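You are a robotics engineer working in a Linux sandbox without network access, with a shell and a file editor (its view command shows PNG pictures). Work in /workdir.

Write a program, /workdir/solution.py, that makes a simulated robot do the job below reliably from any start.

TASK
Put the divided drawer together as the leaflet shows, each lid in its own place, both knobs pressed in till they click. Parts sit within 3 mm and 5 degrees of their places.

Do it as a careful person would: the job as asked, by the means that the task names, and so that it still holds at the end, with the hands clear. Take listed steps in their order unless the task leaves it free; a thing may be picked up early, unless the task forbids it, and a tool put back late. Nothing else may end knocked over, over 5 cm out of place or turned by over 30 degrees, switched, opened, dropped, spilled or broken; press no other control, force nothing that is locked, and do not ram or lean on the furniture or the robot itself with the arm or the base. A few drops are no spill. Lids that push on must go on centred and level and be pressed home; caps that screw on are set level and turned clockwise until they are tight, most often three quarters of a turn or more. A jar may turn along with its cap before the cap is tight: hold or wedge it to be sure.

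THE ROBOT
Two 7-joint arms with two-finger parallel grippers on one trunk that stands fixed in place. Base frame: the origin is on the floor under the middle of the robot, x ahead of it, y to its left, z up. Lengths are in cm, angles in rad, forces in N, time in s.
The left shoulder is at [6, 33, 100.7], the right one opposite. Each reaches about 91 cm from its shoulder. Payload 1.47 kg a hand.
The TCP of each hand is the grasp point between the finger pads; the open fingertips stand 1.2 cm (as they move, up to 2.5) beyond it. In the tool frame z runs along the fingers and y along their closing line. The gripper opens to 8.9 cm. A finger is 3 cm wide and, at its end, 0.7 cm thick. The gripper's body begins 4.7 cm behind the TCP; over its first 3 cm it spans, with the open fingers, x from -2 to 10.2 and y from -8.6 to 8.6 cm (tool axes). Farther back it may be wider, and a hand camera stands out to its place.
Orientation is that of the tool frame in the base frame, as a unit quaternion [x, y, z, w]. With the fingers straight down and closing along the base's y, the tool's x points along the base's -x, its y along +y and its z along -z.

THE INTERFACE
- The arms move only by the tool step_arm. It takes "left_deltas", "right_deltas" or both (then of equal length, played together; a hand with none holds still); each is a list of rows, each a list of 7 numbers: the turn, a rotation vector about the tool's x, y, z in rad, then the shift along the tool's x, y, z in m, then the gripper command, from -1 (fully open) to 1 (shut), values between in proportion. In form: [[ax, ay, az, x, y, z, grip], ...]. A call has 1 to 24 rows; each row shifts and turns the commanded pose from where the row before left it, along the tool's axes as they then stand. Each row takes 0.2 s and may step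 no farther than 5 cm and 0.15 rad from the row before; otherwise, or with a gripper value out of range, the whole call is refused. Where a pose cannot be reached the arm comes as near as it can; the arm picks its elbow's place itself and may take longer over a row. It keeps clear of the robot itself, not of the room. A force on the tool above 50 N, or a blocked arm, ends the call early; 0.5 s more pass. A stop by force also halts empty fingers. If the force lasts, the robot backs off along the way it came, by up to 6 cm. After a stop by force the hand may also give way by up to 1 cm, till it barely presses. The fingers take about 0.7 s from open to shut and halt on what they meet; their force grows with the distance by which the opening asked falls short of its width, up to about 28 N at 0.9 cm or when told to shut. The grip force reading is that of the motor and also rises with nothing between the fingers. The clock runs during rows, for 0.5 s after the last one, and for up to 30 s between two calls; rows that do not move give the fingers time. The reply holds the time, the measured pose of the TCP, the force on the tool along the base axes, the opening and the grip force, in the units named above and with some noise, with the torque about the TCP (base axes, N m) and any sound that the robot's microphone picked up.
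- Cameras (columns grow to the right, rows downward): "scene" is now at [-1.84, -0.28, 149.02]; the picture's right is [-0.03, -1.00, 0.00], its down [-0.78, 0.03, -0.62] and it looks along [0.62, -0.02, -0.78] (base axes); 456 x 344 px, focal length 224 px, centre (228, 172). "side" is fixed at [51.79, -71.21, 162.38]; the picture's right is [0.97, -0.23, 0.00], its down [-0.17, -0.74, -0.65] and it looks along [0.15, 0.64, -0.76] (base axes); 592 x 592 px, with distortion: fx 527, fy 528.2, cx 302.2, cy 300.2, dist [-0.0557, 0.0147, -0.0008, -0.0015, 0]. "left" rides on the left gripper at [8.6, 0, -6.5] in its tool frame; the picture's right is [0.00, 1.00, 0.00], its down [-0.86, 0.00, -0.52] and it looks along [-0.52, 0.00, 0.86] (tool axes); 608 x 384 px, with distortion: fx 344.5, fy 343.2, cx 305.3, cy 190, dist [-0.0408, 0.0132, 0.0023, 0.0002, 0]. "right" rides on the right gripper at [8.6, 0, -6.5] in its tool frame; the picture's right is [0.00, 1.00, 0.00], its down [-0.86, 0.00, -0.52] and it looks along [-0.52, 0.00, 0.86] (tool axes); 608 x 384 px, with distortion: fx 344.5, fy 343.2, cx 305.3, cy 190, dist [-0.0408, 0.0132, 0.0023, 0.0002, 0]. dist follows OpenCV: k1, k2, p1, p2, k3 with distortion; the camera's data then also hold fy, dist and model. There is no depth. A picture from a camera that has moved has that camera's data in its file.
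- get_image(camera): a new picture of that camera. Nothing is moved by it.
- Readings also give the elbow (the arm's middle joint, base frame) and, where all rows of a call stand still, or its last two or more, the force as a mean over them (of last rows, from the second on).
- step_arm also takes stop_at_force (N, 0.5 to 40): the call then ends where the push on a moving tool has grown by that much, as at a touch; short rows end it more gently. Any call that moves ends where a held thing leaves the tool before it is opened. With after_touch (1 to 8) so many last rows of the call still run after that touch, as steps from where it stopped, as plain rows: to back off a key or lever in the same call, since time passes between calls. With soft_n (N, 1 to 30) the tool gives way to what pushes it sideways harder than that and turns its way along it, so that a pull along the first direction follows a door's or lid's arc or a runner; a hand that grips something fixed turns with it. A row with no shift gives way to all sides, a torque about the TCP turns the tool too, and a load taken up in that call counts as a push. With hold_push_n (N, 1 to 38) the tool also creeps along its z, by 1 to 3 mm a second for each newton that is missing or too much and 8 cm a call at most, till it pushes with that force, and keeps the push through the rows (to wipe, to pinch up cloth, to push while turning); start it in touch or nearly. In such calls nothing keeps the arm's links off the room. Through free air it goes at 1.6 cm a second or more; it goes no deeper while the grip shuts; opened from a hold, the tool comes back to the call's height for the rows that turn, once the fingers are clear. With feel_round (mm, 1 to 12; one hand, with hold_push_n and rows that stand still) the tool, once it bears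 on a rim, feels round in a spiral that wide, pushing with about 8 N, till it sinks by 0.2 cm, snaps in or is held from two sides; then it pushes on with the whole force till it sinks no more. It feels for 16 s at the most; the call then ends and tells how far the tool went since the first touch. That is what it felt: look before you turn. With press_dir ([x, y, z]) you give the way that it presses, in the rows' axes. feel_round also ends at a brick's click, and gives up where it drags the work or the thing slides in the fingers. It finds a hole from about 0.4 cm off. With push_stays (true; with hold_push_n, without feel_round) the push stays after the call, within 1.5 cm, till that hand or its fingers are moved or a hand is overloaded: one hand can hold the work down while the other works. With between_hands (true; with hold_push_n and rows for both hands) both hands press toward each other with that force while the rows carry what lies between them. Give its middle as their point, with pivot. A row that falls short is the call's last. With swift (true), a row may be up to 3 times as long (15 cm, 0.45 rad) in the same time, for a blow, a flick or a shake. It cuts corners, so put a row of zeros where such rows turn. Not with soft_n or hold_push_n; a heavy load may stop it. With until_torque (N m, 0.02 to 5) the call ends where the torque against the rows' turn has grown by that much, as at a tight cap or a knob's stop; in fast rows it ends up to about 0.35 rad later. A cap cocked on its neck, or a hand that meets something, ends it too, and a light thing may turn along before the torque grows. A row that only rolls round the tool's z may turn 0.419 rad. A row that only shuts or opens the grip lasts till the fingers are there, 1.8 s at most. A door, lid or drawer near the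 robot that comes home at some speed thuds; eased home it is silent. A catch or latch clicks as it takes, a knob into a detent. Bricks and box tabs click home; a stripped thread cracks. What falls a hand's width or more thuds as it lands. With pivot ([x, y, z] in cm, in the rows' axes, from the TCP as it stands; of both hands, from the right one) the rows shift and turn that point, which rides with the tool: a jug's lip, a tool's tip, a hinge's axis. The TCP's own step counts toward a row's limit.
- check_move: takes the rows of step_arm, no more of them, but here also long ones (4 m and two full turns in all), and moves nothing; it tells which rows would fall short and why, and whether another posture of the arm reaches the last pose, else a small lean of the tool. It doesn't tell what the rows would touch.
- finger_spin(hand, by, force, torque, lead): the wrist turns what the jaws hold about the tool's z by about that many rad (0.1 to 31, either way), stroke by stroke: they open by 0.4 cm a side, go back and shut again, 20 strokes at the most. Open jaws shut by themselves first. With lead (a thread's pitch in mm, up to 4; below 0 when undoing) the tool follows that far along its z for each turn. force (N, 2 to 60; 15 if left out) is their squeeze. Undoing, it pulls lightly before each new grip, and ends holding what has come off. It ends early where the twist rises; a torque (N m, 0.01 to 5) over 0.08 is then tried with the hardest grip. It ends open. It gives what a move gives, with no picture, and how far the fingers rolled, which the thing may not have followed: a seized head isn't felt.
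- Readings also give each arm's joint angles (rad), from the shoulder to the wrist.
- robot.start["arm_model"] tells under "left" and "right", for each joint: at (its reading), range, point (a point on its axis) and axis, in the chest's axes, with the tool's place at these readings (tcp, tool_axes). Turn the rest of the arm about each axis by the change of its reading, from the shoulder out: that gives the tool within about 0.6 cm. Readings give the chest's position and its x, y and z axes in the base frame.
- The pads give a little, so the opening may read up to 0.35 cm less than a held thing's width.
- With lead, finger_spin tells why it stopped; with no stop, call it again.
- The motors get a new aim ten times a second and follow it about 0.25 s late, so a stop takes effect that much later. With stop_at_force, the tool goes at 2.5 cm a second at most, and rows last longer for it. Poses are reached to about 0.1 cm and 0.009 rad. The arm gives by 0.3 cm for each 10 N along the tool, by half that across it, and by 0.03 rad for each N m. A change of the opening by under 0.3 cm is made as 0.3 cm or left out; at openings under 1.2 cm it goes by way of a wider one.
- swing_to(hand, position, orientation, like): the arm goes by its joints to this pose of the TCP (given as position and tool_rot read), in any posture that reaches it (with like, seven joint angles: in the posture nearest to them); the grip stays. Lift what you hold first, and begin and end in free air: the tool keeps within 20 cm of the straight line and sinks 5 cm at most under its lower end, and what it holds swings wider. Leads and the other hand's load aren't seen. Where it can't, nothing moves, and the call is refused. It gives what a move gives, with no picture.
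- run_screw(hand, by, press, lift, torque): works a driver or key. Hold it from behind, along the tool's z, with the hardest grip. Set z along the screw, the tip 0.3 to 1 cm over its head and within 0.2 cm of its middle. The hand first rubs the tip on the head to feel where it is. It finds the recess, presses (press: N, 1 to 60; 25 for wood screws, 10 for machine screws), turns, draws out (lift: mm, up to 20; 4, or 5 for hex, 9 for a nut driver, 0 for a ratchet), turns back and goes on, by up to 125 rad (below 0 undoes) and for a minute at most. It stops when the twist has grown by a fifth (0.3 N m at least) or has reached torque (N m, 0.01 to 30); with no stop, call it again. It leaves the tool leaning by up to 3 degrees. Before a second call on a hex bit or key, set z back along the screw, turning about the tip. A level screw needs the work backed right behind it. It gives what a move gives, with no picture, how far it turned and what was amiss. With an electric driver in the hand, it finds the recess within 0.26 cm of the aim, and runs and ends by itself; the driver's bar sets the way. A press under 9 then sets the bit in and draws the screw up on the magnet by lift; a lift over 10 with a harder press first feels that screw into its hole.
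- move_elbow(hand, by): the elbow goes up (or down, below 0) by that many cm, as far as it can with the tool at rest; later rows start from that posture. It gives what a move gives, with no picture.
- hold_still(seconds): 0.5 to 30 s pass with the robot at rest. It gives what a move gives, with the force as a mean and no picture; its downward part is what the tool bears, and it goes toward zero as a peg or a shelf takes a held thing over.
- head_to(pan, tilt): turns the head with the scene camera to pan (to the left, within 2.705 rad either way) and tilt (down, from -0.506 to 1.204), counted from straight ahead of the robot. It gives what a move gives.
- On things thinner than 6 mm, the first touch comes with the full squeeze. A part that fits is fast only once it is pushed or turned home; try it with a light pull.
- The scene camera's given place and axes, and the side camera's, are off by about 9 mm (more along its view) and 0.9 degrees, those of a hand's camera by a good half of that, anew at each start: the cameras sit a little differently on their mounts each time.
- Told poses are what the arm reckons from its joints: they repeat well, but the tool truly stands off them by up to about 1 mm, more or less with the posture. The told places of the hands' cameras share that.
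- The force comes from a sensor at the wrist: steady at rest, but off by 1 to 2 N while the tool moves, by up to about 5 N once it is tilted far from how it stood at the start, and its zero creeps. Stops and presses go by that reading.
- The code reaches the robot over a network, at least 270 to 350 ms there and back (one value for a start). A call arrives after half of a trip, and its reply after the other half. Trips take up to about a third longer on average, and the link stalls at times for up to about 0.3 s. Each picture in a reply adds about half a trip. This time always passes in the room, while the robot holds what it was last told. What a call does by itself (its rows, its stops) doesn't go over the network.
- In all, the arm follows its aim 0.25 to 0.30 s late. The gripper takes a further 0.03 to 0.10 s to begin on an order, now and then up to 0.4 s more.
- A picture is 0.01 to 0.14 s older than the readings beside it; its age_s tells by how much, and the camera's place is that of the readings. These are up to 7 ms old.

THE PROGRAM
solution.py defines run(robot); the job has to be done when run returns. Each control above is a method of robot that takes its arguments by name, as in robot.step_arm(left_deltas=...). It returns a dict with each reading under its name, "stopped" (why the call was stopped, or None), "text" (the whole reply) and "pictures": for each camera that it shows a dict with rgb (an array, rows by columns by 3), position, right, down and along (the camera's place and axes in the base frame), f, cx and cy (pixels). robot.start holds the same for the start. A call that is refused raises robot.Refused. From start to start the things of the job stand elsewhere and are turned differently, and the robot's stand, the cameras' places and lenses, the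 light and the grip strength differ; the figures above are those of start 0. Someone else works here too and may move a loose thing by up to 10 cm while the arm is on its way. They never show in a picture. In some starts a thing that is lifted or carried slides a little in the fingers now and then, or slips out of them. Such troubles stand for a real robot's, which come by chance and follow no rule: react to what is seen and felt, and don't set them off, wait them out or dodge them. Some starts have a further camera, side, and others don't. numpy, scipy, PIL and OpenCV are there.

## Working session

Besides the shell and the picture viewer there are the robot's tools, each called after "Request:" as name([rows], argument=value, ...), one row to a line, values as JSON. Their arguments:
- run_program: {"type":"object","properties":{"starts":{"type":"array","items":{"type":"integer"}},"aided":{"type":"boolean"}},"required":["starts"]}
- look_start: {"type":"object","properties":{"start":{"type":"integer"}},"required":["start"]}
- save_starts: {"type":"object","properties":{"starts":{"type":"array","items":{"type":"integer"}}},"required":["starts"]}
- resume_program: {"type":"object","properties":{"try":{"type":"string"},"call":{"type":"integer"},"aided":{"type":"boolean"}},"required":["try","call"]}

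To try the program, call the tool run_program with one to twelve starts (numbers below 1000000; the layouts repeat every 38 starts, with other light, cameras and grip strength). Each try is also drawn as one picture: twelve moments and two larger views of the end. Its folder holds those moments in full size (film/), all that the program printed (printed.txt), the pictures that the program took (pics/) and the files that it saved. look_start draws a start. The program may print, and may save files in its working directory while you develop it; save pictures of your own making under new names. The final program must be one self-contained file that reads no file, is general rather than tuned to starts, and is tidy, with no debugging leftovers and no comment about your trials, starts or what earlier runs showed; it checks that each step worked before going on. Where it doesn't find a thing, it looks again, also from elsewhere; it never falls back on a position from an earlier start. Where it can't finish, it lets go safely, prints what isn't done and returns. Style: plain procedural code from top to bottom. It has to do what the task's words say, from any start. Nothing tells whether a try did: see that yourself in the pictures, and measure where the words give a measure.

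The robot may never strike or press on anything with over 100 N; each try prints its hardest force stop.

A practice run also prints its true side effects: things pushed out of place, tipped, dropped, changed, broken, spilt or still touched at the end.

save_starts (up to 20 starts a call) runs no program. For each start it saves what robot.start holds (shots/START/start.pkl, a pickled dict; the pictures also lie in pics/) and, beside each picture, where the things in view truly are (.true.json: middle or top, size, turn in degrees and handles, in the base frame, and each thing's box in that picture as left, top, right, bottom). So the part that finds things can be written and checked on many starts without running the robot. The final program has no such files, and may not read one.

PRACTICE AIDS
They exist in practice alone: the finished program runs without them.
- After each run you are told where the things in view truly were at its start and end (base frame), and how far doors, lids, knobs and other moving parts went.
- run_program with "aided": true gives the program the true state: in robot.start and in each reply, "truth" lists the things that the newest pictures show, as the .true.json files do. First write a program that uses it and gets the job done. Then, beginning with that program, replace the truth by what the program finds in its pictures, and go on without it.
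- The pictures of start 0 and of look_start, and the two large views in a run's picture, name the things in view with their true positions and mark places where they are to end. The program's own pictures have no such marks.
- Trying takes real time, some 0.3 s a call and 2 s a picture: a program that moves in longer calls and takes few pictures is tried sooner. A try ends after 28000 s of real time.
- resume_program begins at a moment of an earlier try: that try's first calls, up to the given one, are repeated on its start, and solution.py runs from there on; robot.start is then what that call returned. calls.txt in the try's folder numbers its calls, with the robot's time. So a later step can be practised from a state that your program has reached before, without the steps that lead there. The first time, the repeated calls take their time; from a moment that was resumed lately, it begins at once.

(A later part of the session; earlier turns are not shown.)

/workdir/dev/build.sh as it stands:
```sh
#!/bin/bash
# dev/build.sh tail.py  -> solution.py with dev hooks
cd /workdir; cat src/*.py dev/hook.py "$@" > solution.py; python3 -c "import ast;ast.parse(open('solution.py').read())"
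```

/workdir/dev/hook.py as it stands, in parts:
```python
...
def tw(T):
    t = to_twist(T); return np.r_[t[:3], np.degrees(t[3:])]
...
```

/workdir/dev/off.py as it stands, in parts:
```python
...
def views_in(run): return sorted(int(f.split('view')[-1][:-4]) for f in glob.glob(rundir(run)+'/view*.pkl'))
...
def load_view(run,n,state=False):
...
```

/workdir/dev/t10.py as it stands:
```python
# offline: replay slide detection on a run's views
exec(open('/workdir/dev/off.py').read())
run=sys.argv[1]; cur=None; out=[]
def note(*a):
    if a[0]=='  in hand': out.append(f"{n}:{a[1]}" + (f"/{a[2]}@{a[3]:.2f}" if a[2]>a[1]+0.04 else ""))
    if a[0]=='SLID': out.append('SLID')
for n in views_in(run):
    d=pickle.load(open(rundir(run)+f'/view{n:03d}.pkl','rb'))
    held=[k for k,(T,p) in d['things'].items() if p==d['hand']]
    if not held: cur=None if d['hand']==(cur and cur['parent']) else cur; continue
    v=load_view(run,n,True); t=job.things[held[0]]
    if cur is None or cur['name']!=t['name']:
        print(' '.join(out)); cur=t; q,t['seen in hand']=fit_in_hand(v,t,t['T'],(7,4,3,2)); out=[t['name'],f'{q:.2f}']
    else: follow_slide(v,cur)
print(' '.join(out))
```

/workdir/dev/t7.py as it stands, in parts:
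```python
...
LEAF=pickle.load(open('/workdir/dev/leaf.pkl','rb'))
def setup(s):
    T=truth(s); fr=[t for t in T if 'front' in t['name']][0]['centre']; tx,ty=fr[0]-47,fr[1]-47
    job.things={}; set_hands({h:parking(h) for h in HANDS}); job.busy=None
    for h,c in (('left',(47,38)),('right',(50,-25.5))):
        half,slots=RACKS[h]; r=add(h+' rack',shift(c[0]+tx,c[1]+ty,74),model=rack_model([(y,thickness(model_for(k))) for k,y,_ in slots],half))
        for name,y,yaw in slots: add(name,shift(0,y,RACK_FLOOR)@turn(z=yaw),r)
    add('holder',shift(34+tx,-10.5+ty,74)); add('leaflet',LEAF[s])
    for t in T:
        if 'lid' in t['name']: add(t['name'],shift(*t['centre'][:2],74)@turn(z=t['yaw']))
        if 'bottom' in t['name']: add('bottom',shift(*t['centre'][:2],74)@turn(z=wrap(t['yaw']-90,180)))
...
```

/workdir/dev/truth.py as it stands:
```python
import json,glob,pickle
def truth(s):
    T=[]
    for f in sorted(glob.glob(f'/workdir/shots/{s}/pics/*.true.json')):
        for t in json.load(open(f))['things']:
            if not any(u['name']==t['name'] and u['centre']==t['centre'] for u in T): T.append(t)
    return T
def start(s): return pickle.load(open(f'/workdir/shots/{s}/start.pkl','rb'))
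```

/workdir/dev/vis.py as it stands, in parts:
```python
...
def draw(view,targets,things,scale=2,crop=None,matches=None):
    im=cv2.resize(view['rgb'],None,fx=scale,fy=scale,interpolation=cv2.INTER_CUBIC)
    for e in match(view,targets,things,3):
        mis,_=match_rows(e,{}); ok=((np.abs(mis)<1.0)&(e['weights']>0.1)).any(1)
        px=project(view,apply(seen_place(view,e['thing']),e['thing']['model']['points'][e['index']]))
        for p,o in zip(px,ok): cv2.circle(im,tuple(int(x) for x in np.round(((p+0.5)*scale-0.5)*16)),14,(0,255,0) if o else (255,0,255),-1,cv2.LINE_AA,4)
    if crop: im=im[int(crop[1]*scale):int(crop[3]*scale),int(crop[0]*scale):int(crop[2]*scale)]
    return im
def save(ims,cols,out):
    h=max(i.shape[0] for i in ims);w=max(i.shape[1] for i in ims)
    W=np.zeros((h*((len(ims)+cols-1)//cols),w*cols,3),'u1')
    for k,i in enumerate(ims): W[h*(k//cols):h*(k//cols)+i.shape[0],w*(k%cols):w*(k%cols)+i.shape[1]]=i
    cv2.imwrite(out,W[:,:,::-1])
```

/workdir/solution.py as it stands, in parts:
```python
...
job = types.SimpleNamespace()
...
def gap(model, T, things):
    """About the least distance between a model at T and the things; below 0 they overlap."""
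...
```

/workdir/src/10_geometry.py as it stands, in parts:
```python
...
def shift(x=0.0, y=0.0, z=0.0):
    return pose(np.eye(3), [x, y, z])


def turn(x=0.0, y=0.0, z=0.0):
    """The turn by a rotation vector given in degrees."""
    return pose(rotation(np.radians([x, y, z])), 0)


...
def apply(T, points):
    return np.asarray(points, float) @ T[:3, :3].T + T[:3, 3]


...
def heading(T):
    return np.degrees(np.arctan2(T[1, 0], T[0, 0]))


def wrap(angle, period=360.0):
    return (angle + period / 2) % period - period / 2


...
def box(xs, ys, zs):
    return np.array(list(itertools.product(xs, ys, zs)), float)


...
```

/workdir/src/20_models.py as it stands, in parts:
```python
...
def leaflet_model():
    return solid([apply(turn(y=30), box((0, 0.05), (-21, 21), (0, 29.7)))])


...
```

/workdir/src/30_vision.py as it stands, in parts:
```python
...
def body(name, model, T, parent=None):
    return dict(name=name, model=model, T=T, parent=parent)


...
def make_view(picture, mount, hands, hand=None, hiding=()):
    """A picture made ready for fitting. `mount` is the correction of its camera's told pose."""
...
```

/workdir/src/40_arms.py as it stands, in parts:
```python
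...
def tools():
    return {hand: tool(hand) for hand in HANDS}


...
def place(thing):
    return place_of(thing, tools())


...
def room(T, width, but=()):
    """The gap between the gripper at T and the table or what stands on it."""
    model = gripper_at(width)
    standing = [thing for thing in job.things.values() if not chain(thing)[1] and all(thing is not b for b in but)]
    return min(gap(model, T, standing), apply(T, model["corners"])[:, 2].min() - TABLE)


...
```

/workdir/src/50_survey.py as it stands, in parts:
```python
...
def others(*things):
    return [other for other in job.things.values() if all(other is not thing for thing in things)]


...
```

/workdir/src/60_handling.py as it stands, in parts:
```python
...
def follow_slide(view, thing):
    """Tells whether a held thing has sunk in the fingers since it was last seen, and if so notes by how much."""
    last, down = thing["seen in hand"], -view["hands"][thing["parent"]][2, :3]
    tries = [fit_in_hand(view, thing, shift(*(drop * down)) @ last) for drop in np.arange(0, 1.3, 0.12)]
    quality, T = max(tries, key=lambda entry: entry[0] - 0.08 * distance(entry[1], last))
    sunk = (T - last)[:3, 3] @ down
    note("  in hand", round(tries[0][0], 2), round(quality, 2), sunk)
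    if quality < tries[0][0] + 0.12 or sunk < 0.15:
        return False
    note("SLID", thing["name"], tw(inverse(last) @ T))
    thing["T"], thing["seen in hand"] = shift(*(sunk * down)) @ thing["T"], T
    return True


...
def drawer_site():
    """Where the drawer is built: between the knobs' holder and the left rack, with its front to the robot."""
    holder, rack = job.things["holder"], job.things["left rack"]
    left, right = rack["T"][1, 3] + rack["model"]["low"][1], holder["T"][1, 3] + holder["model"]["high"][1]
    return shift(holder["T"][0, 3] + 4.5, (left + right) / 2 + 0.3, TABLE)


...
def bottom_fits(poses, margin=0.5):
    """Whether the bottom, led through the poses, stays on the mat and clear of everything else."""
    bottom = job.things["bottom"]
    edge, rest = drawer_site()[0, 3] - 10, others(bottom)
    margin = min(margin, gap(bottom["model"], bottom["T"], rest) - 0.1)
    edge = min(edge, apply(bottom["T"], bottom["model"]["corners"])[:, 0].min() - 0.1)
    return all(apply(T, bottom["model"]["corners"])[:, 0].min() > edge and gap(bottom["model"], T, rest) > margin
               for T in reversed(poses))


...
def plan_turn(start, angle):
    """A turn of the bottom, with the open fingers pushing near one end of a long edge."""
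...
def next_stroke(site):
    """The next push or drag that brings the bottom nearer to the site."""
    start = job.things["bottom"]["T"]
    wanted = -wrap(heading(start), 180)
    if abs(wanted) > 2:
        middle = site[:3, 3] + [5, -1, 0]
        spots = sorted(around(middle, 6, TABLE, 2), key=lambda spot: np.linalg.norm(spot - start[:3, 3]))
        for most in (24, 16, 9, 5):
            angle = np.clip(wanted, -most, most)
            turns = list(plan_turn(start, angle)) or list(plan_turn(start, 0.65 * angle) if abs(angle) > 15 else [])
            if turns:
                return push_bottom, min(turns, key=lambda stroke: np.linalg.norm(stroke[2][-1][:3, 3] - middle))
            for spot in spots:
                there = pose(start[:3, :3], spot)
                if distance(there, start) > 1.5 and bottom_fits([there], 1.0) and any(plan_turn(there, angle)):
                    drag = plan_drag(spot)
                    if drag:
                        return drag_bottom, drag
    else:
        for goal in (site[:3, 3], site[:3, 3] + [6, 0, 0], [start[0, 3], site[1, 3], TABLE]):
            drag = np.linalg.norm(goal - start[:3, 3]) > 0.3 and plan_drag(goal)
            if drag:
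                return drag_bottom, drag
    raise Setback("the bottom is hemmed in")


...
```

```bash
cd /workdir && sed -i 's/quality < tries\[0\]\[0\] + 0.12 or sunk < 0.15/quality < tries[0][0] + 0.12 or sunk < 0.22/' src/60_handling.py && cat > dev/plan.py <<'E'
# top-down drawing of job.things
def topdown(extra=()):
    im=np.full((560,640,3),255,'u1'); site=drawer_site()
    P=lambda p:np.c_[320-(p[:,1]-site[1,3])*6, 470-(p[:,0]-site[0,3])*6].astype(np.int32)
    for t in job.things.values():
        for pc in t['model']['pieces']: cv2.polylines(im,[cv2.convexHull(P(apply(place(t),pc)))],True,(200,0,0) if t['name']=='bottom' else (0,0,0),1)
    for T in extra: cv2.polylines(im,[cv2.convexHull(P(apply(T,job.models['bottom']['corners'])))],True,(0,160,0),1)
    return im
E
cat > /tmp/a.py <<'E'
exec(open('/workdir/dev/t7.py').read().split("if __name__")[0]); exec(open('/workdir/dev/plan.py').read())
ims=[]
for s in (30,8):
    setup(s); ims.append(topdown([drawer_site()])); print(tw(job.things['bottom']['T']),tw(job.things['leaflet']['T']))
save(ims,2,'/workdir/v/a.png')
E
python3 /tmp/a.py; python3 dev/t7.py $(seq 0 2 37) > /tmp/o1.txt & python3 dev/t7.py $(seq 1 2 37) > /tmp/o2.txt; wait; cat /tmp/o1.txt /tmp/o2.txt | sort -n | awk '{n=NF-2; print $1,$2,n, ($0~/FAIL/?$0:"")}' | tr '\n' ';'
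```

```text
[ 60.6   2.1  74.    0.    0.  -84. ] [79.5 -1.5 74.   0.   0.   6. ]
[ 65.   8.  74.   0.   0. -89.] [99.  6. 74.  0.  0. -6.]
0 0s 6 ;1 0s 2 ;2 0s 3 ;3 1s 2 ;4 1s 9 ;5 0s 7 ;6 1s 6 ;7 0s 4 ;8 1s 9 ;9 3s 10 ;10 0s 2 ;11 1s 4 ;12 0s 7 ;13 1s 4 ;14 0s 2 ;15 2s 4 ;16 1s 4 ;17 0s 3 ;18 1s 7 ;19 2s 9 ;20 1s 3 ;21 0s 6 ;22 2s 5 ;23 0s 6 ;24 1s 5 ;25 0s 2 ;26 1s 7 ;27 1s 2 ;28 1s 8 ;29 0s 3 ;30 4s 12 30 4s map:l(36,53)c4.5 dl(3,3,-84) dl(5,3,-84) pl(6,-1,-74) dl(5,1,-74) pl(6,-1,-69) FAIL the bottom is hemmed in;31 1s 9 ;32 0s 2 ;33 2s 10 ;34 0s 3 ;35 0s 7 ;36 0s 3 ;37 0s 4 ;
```

View /workdir/v/a.png

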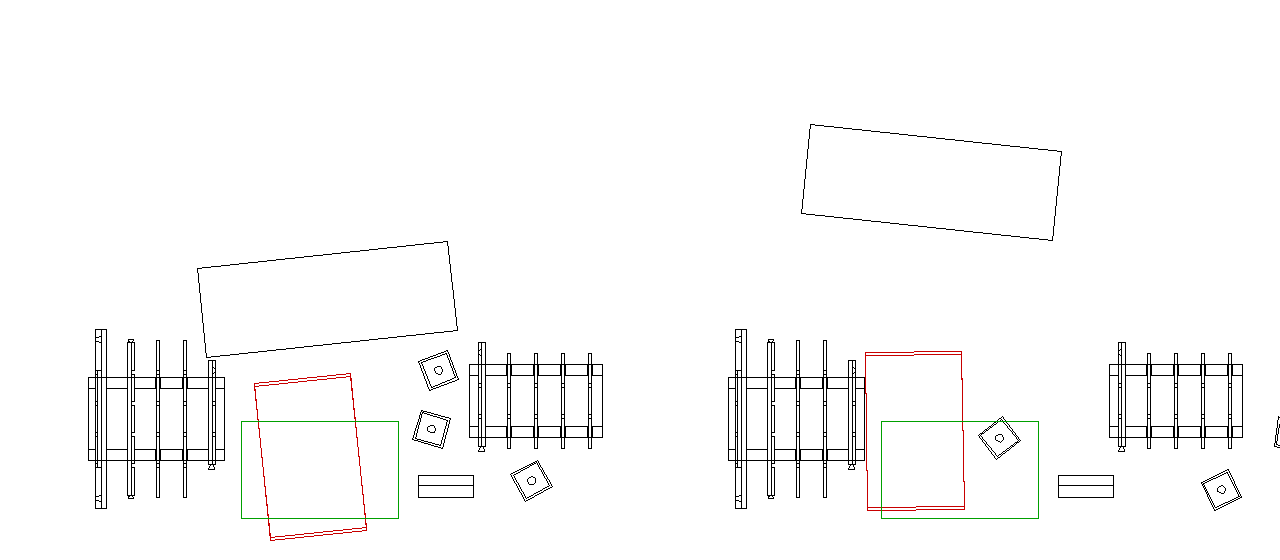

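```bash
cd /workdir && cat > /tmp/a.py <<'E'
exec(open('/workdir/dev/t7.py').read().split("if __name__")[0])
ims=[]
for s in (30,8):
    setup(s); st=start(s); v=make_view(st['pictures']['scene'],body("mount", None, np.eye(4)),tools())
    T=list(job.things.values()); ims.append(draw(v,[job.things['leaflet']],[job.things['leaflet']],1.5))
save(ims,2,'/workdir/v/a.png')
for s in range(38):
    T=truth(s); fr=[t for t in T if 'front' in t['name']][0]['centre']; tx,ty=fr[0]-47,fr[1]-47
    print(s,np.round(tw(LEAF[s])[[0,1,5]]-[tx,ty,0]),end='; ')
E
python3 /tmp/a.py; grep -h leaflet runs/023*/log.txt
```

```text
0 [72. -2.  3.]; 1 [73.  8. -3.]; 2 [71. 10.  6.]; 3 [74. 17.  9.]; 4 [71. -2.  9.]; 5 [68.  8.  3.]; 6 [68. 16. -9.]; 7 [66. -6.  3.]; 8 [79. 16. -6.]; 9 [68. 18. -6.]; 10 [73. -4.  6.]; 11 [66. 12. 15.]; 12 [70.  3.  3.]; 13 [70. -6.  9.]; 14 [76.  1. -9.]; 15 [72. -4. 15.]; 16 [71.  0.  6.]; 17 [68.  8. -9.]; 18 [67.  6.  6.]; 19 [73. 14.  6.]; 20 [67. -2.  3.]; 21 [74.  2.  6.]; 22 [77.  3.  0.]; 23 [70.  9. -9.]; 24 [68. 16.  0.]; 25 [72. -3.  6.]; 26 [76.  1. -9.]; 27 [68.  8.  0.]; 28 [72. -1.  0.]; 29 [72. -4. -3.]; 30 [60.  8.  6.]; 31 [74.  6.  3.]; 32 [74. -4.  0.]; 33 [73. -2.  0.]; 34 [67. 14.  0.]; 35 [76. 10.  0.]; 36 [70. -6.  6.]; 37 [76. 10. 15.]; [18] leaflet 0.906 [97.206 -0.045 76.325  0.127 -0.275  3.357] 0.982
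[17] leaflet 0.907 [69.846  2.636 76.637  0.031  0.249  2.845] 0.993
[18] leaflet 0.924 [91.709  9.275 75.95   0.352 -0.138  1.542] 0.982
```

View /workdir/v/a.png

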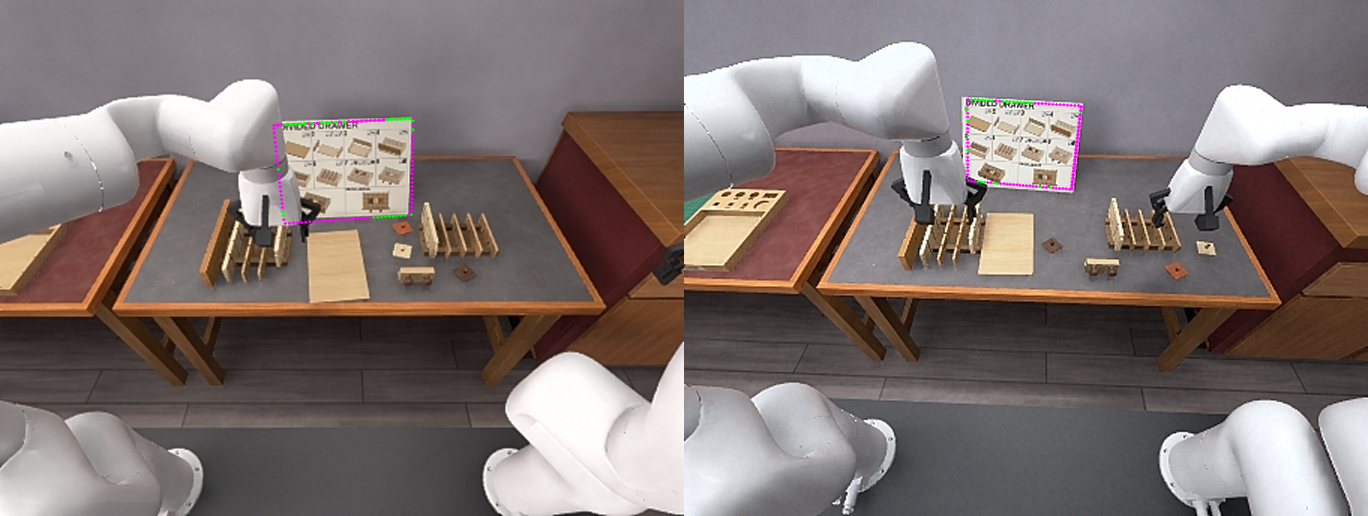

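```bash
cd /workdir && ls shots/30/pics | grep png; cat > /tmp/a.py <<'E'
exec(open('/workdir/dev/t7.py').read().split("if __name__")[0])
mins=[]
for s in range(38):
    setup(s); b=job.things['bottom']; mins.append((round(apply(b['T'],b['model']['corners'])[:,0].min()-drawer_site()[0,3]+38.5,1),s))
print(sorted(mins)[:8])
ims=[]
for s in (30,):
    st=start(s)
    for c in st['pictures']:
        im=st['pictures'][c]['rgb']
        if c=='side': ims.append(cv2.resize(im[100:420,150:550],None,fx=1.5,fy=1.5))
        if c=='left': ims.append(im)
for n in views_in('023_start50'):
    if n in (55,96): ims.append(load_view('023_start50',n)['rgb'])
save(ims,2,'/workdir/v/a.png')
E
python3 /tmp/a.py
```

```text
000_left.png
000_right.png
000_scene.png
000_side.png
[(np.float64(25.7), 34), (np.float64(26.1), 7), (np.float64(26.7), 30), (np.float64(27.0), 6), (np.float64(27.1), 24), (np.float64(27.2), 28), (np.float64(28.3), 29), (np.float64(28.5), 37)]
```

View /workdir/v/a.png

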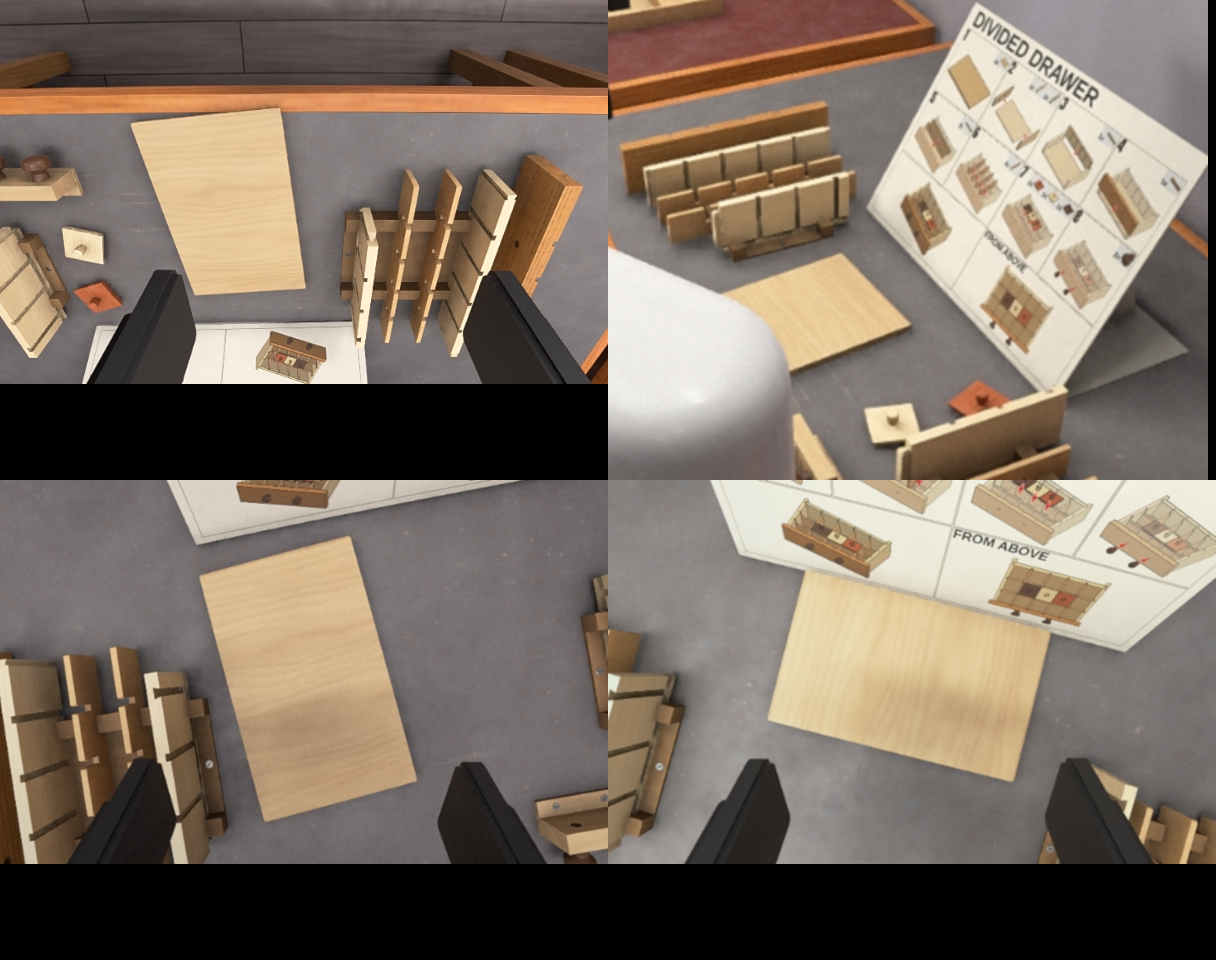

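```bash
cd /workdir && cat > dev/ed.py <<'E'
def sub(p, pairs):
    p='/workdir/src/'+[f for f in __import__('os').listdir('/workdir/src') if f.startswith(str(p))][0]
    s=open(p).read()
    for a,b in pairs:
        if isinstance(a,tuple):
            assert s.count(a[0])==1,(p,a[0],s.count(a[0]))
            i=s.index(a[0]); j=s.index(a[1],i) if a[1] else len(s); s=s[:i]+b+s[j:]
        else:
            assert s.count(a)==1,(p,a,s.count(a))
            s=s.replace(a,b)
    open(p,'w').write(s)
E
python3 - <<'E'
exec(open('/workdir/dev/ed.py').read())
sub(20,[("(-21, 21), (0, 29.7)))])","(-21, 21), (0, 29.7)))], plain=[box((0.3, 17), (-21, 21), (-3, 0))])")])
sub(60,[("edge, rest = drawer_site()[0, 3] - 10, others(bottom)","edge, rest = drawer_site()[0, 3] - 15, others(bottom)"),
("stays on the mat and clear","stays on the table and clear")])
E
sed -i "s/add('leaflet',LEAF\[s\])/add('leaflet',shift(-1.5,0,2.3)@LEAF[s])/" dev/t7.py
python3 dev/t7.py $(seq 0 2 37) > /tmp/o1.txt & python3 dev/t7.py $(seq 1 2 37) > /tmp/o2.txt; wait; cat /tmp/o1.txt /tmp/o2.txt | sort -n | awk '{n=NF-2; print $1,$2,n, ($0~/FAIL/||n>9?$0:"")}' | tr '\n' ';'
```

```text
0 0s 6 ;1 0s 2 ;2 0s 3 ;3 1s 2 ;4 1s 8 ;5 1s 7 ;6 1s 6 ;7 0s 4 ;8 1s 9 ;9 2s 9 ;10 0s 2 ;11 1s 4 ;12 1s 7 ;13 1s 4 ;14 0s 2 ;15 2s 4 ;16 1s 4 ;17 0s 3 ;18 0s 4 ;19 2s 9 ;20 1s 3 ;21 0s 4 ;22 2s 5 ;23 0s 6 ;24 1s 4 ;25 0s 2 ;26 1s 7 ;27 1s 2 ;28 1s 8 ;29 0s 3 ;30 3s 10 30 3s map:l(36,53)c4.5 pl(3,-4,-68) pr(1,1,-53) pr(2,-0,-48) FAIL the bottom is hemmed in;31 1s 9 ;32 0s 2 ;33 2s 9 ;34 0s 3 ;35 0s 7 ;36 0s 3 ;37 0s 4 ;
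```

```bash
cd /workdir && cat > /tmp/a.py <<'E'
exec(open('/workdir/dev/t7.py').read().split("if __name__")[0]); exec(open('/workdir/dev/plan.py').read())
setup(30); site=drawer_site(); job.things['maple lid']['T']=shift(56,43,74)
B=job.things['bottom']; B['T']=site@shift(2,0)@turn(z=-48)
save([topdown([site])],1,'/workdir/v/a.png')
for x in (0,1,2,3,4):
  for y in (-2,-1,0,1,2):
    T=site@shift(x,y)@turn(z=-48); print((x,y),round(gap(B['model'],T,others(B)),1),round(apply(T,B['model']['corners'])[:,0].min()-site[0,3],1),[a for a in (24,16,9,5) if any(plan_turn(T,a))],end='; ')
  print()
E
python3 /tmp/a.py
```

```text
(0, -2) -0.2 -15.2 []; (0, -1) 0.5 -15.2 []; (0, 0) 0.8 -15.2 []; (0, 1) 0.2 -15.2 []; (0, 2) -0.1 -15.2 []; 
(1, -2) -0.3 -14.2 []; (1, -1) 0.7 -14.2 []; (1, 0) 0.9 -14.2 []; (1, 1) 0.2 -14.2 []; (1, 2) -0.1 -14.2 []; 
(2, -2) -0.3 -13.2 []; (2, -1) 0.6 -13.2 []; (2, 0) 0.8 -13.2 [5]; (2, 1) 0.2 -13.2 []; (2, 2) -0.1 -13.2 []; 
(3, -2) -0.3 -12.2 []; (3, -1) 0.6 -12.2 []; (3, 0) 0.8 -12.2 []; (3, 1) 0.2 -12.2 []; (3, 2) -0.1 -12.2 []; 
(4, -2) 0.2 -11.2 []; (4, -1) 0.2 -11.2 []; (4, 0) 0.1 -11.2 []; (4, 1) 0.0 -11.2 []; (4, 2) -0.1 -11.2 []; 
```

View /workdir/v/a.png

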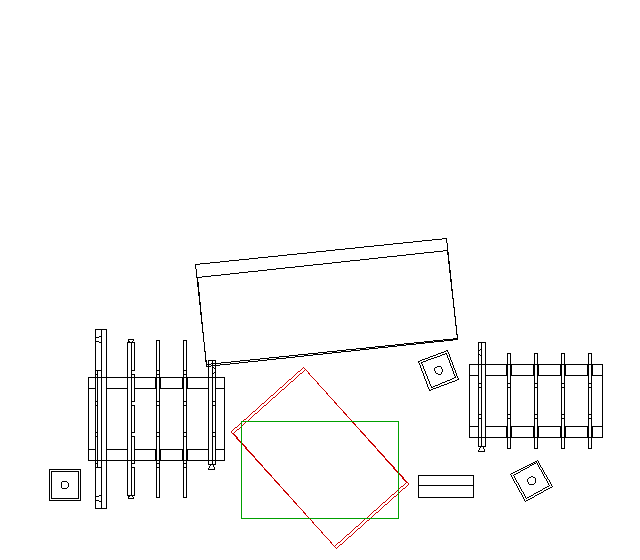

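```bash
cd /workdir && python3 - <<'E'
exec(open('/workdir/dev/ed.py').read())
sub(60,[('''    """The next push or drag that brings the bottom nearer to the site."""
    start = job.things["bottom"]["T"]
    wanted = -wrap(heading(start), 180)
''','''    """The next push or drag that brings the bottom nearer to the site.

    It is turned the way that avoids its "barred" heading, at which the rack and the holder leave the least room.
    """
    bottom = job.things["bottom"]
    start, barred = bottom["T"], bottom.get("barred", -60)
    wanted = -((heading(start) - barred) % 180 + barred)
'''),
('''                        return drag_bottom, drag
    else:
''','''                        return drag_bottom, drag
        if abs(wanted) > 15:
            bottom["barred"] = (heading(start) + 3 * np.sign(wanted)) % 180 - 180
    else:
''')])
E
python3 dev/t7.py $(seq 0 2 37) > /tmp/o1.txt & python3 dev/t7.py $(seq 1 2 37) > /tmp/o2.txt; wait; cat /tmp/o1.txt /tmp/o2.txt | sort -n | awk '{n=NF-2; print $1,$2,n, ($0~/FAIL/||n>11||$1==30?$0:"")}' | tr '\n' ';'
```

```text
0 3s 12 0 3s dl(9,-3,-63) pr(7,5,-87) dl(1,-3,-87) pl(2,6,-111) dl(1,-3,69) pl(4,2,53) dl(7,-7,53) pl(14,-1,29) pl(22,1,5) dl(11,1,5) pl(13,1,0) dl(0,0,0);1 0s 2 ;2 0s 3 ;3 1s 2 ;4 1s 8 ;5 1s 7 ;6 1s 6 ;7 0s 4 ;8 2s 11 ;9 1s 10 ;10 0s 2 ;11 1s 4 ;12 0s 8 ;13 1s 4 ;14 0s 2 ;15 2s 4 ;16 1s 4 ;17 0s 3 ;18 0s 4 ;19 3s 10 ;20 1s 3 ;21 0s 4 ;22 2s 5 ;23 1s 10 ;24 1s 4 ;25 0s 2 ;26 0s 6 ;27 1s 2 ;28 1s 8 ;29 0s 3 ;30 3s 11 30 3s map:l(36,53)c4.5 pl(1,-7,-108) dl(1,-3,72) pl(3,2,56) dl(1,-5,56) pl(5,-1,41) dl(1,-5,41) pl(9,-1,17) dl(3,-1,17) pl(9,-0,0) dl(0,0,0);31 1s 9 ;32 0s 2 ;33 2s 9 ;34 0s 3 ;35 1s 9 ;36 0s 3 ;37 0s 4 ;
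```

```bash
cd /workdir && sed -i 's/bottom.get("barred", -60)/bottom.get("barred", -72)/' src/60_handling.py && dev/build.sh dev/r0.py
```

```text
(no output)
```

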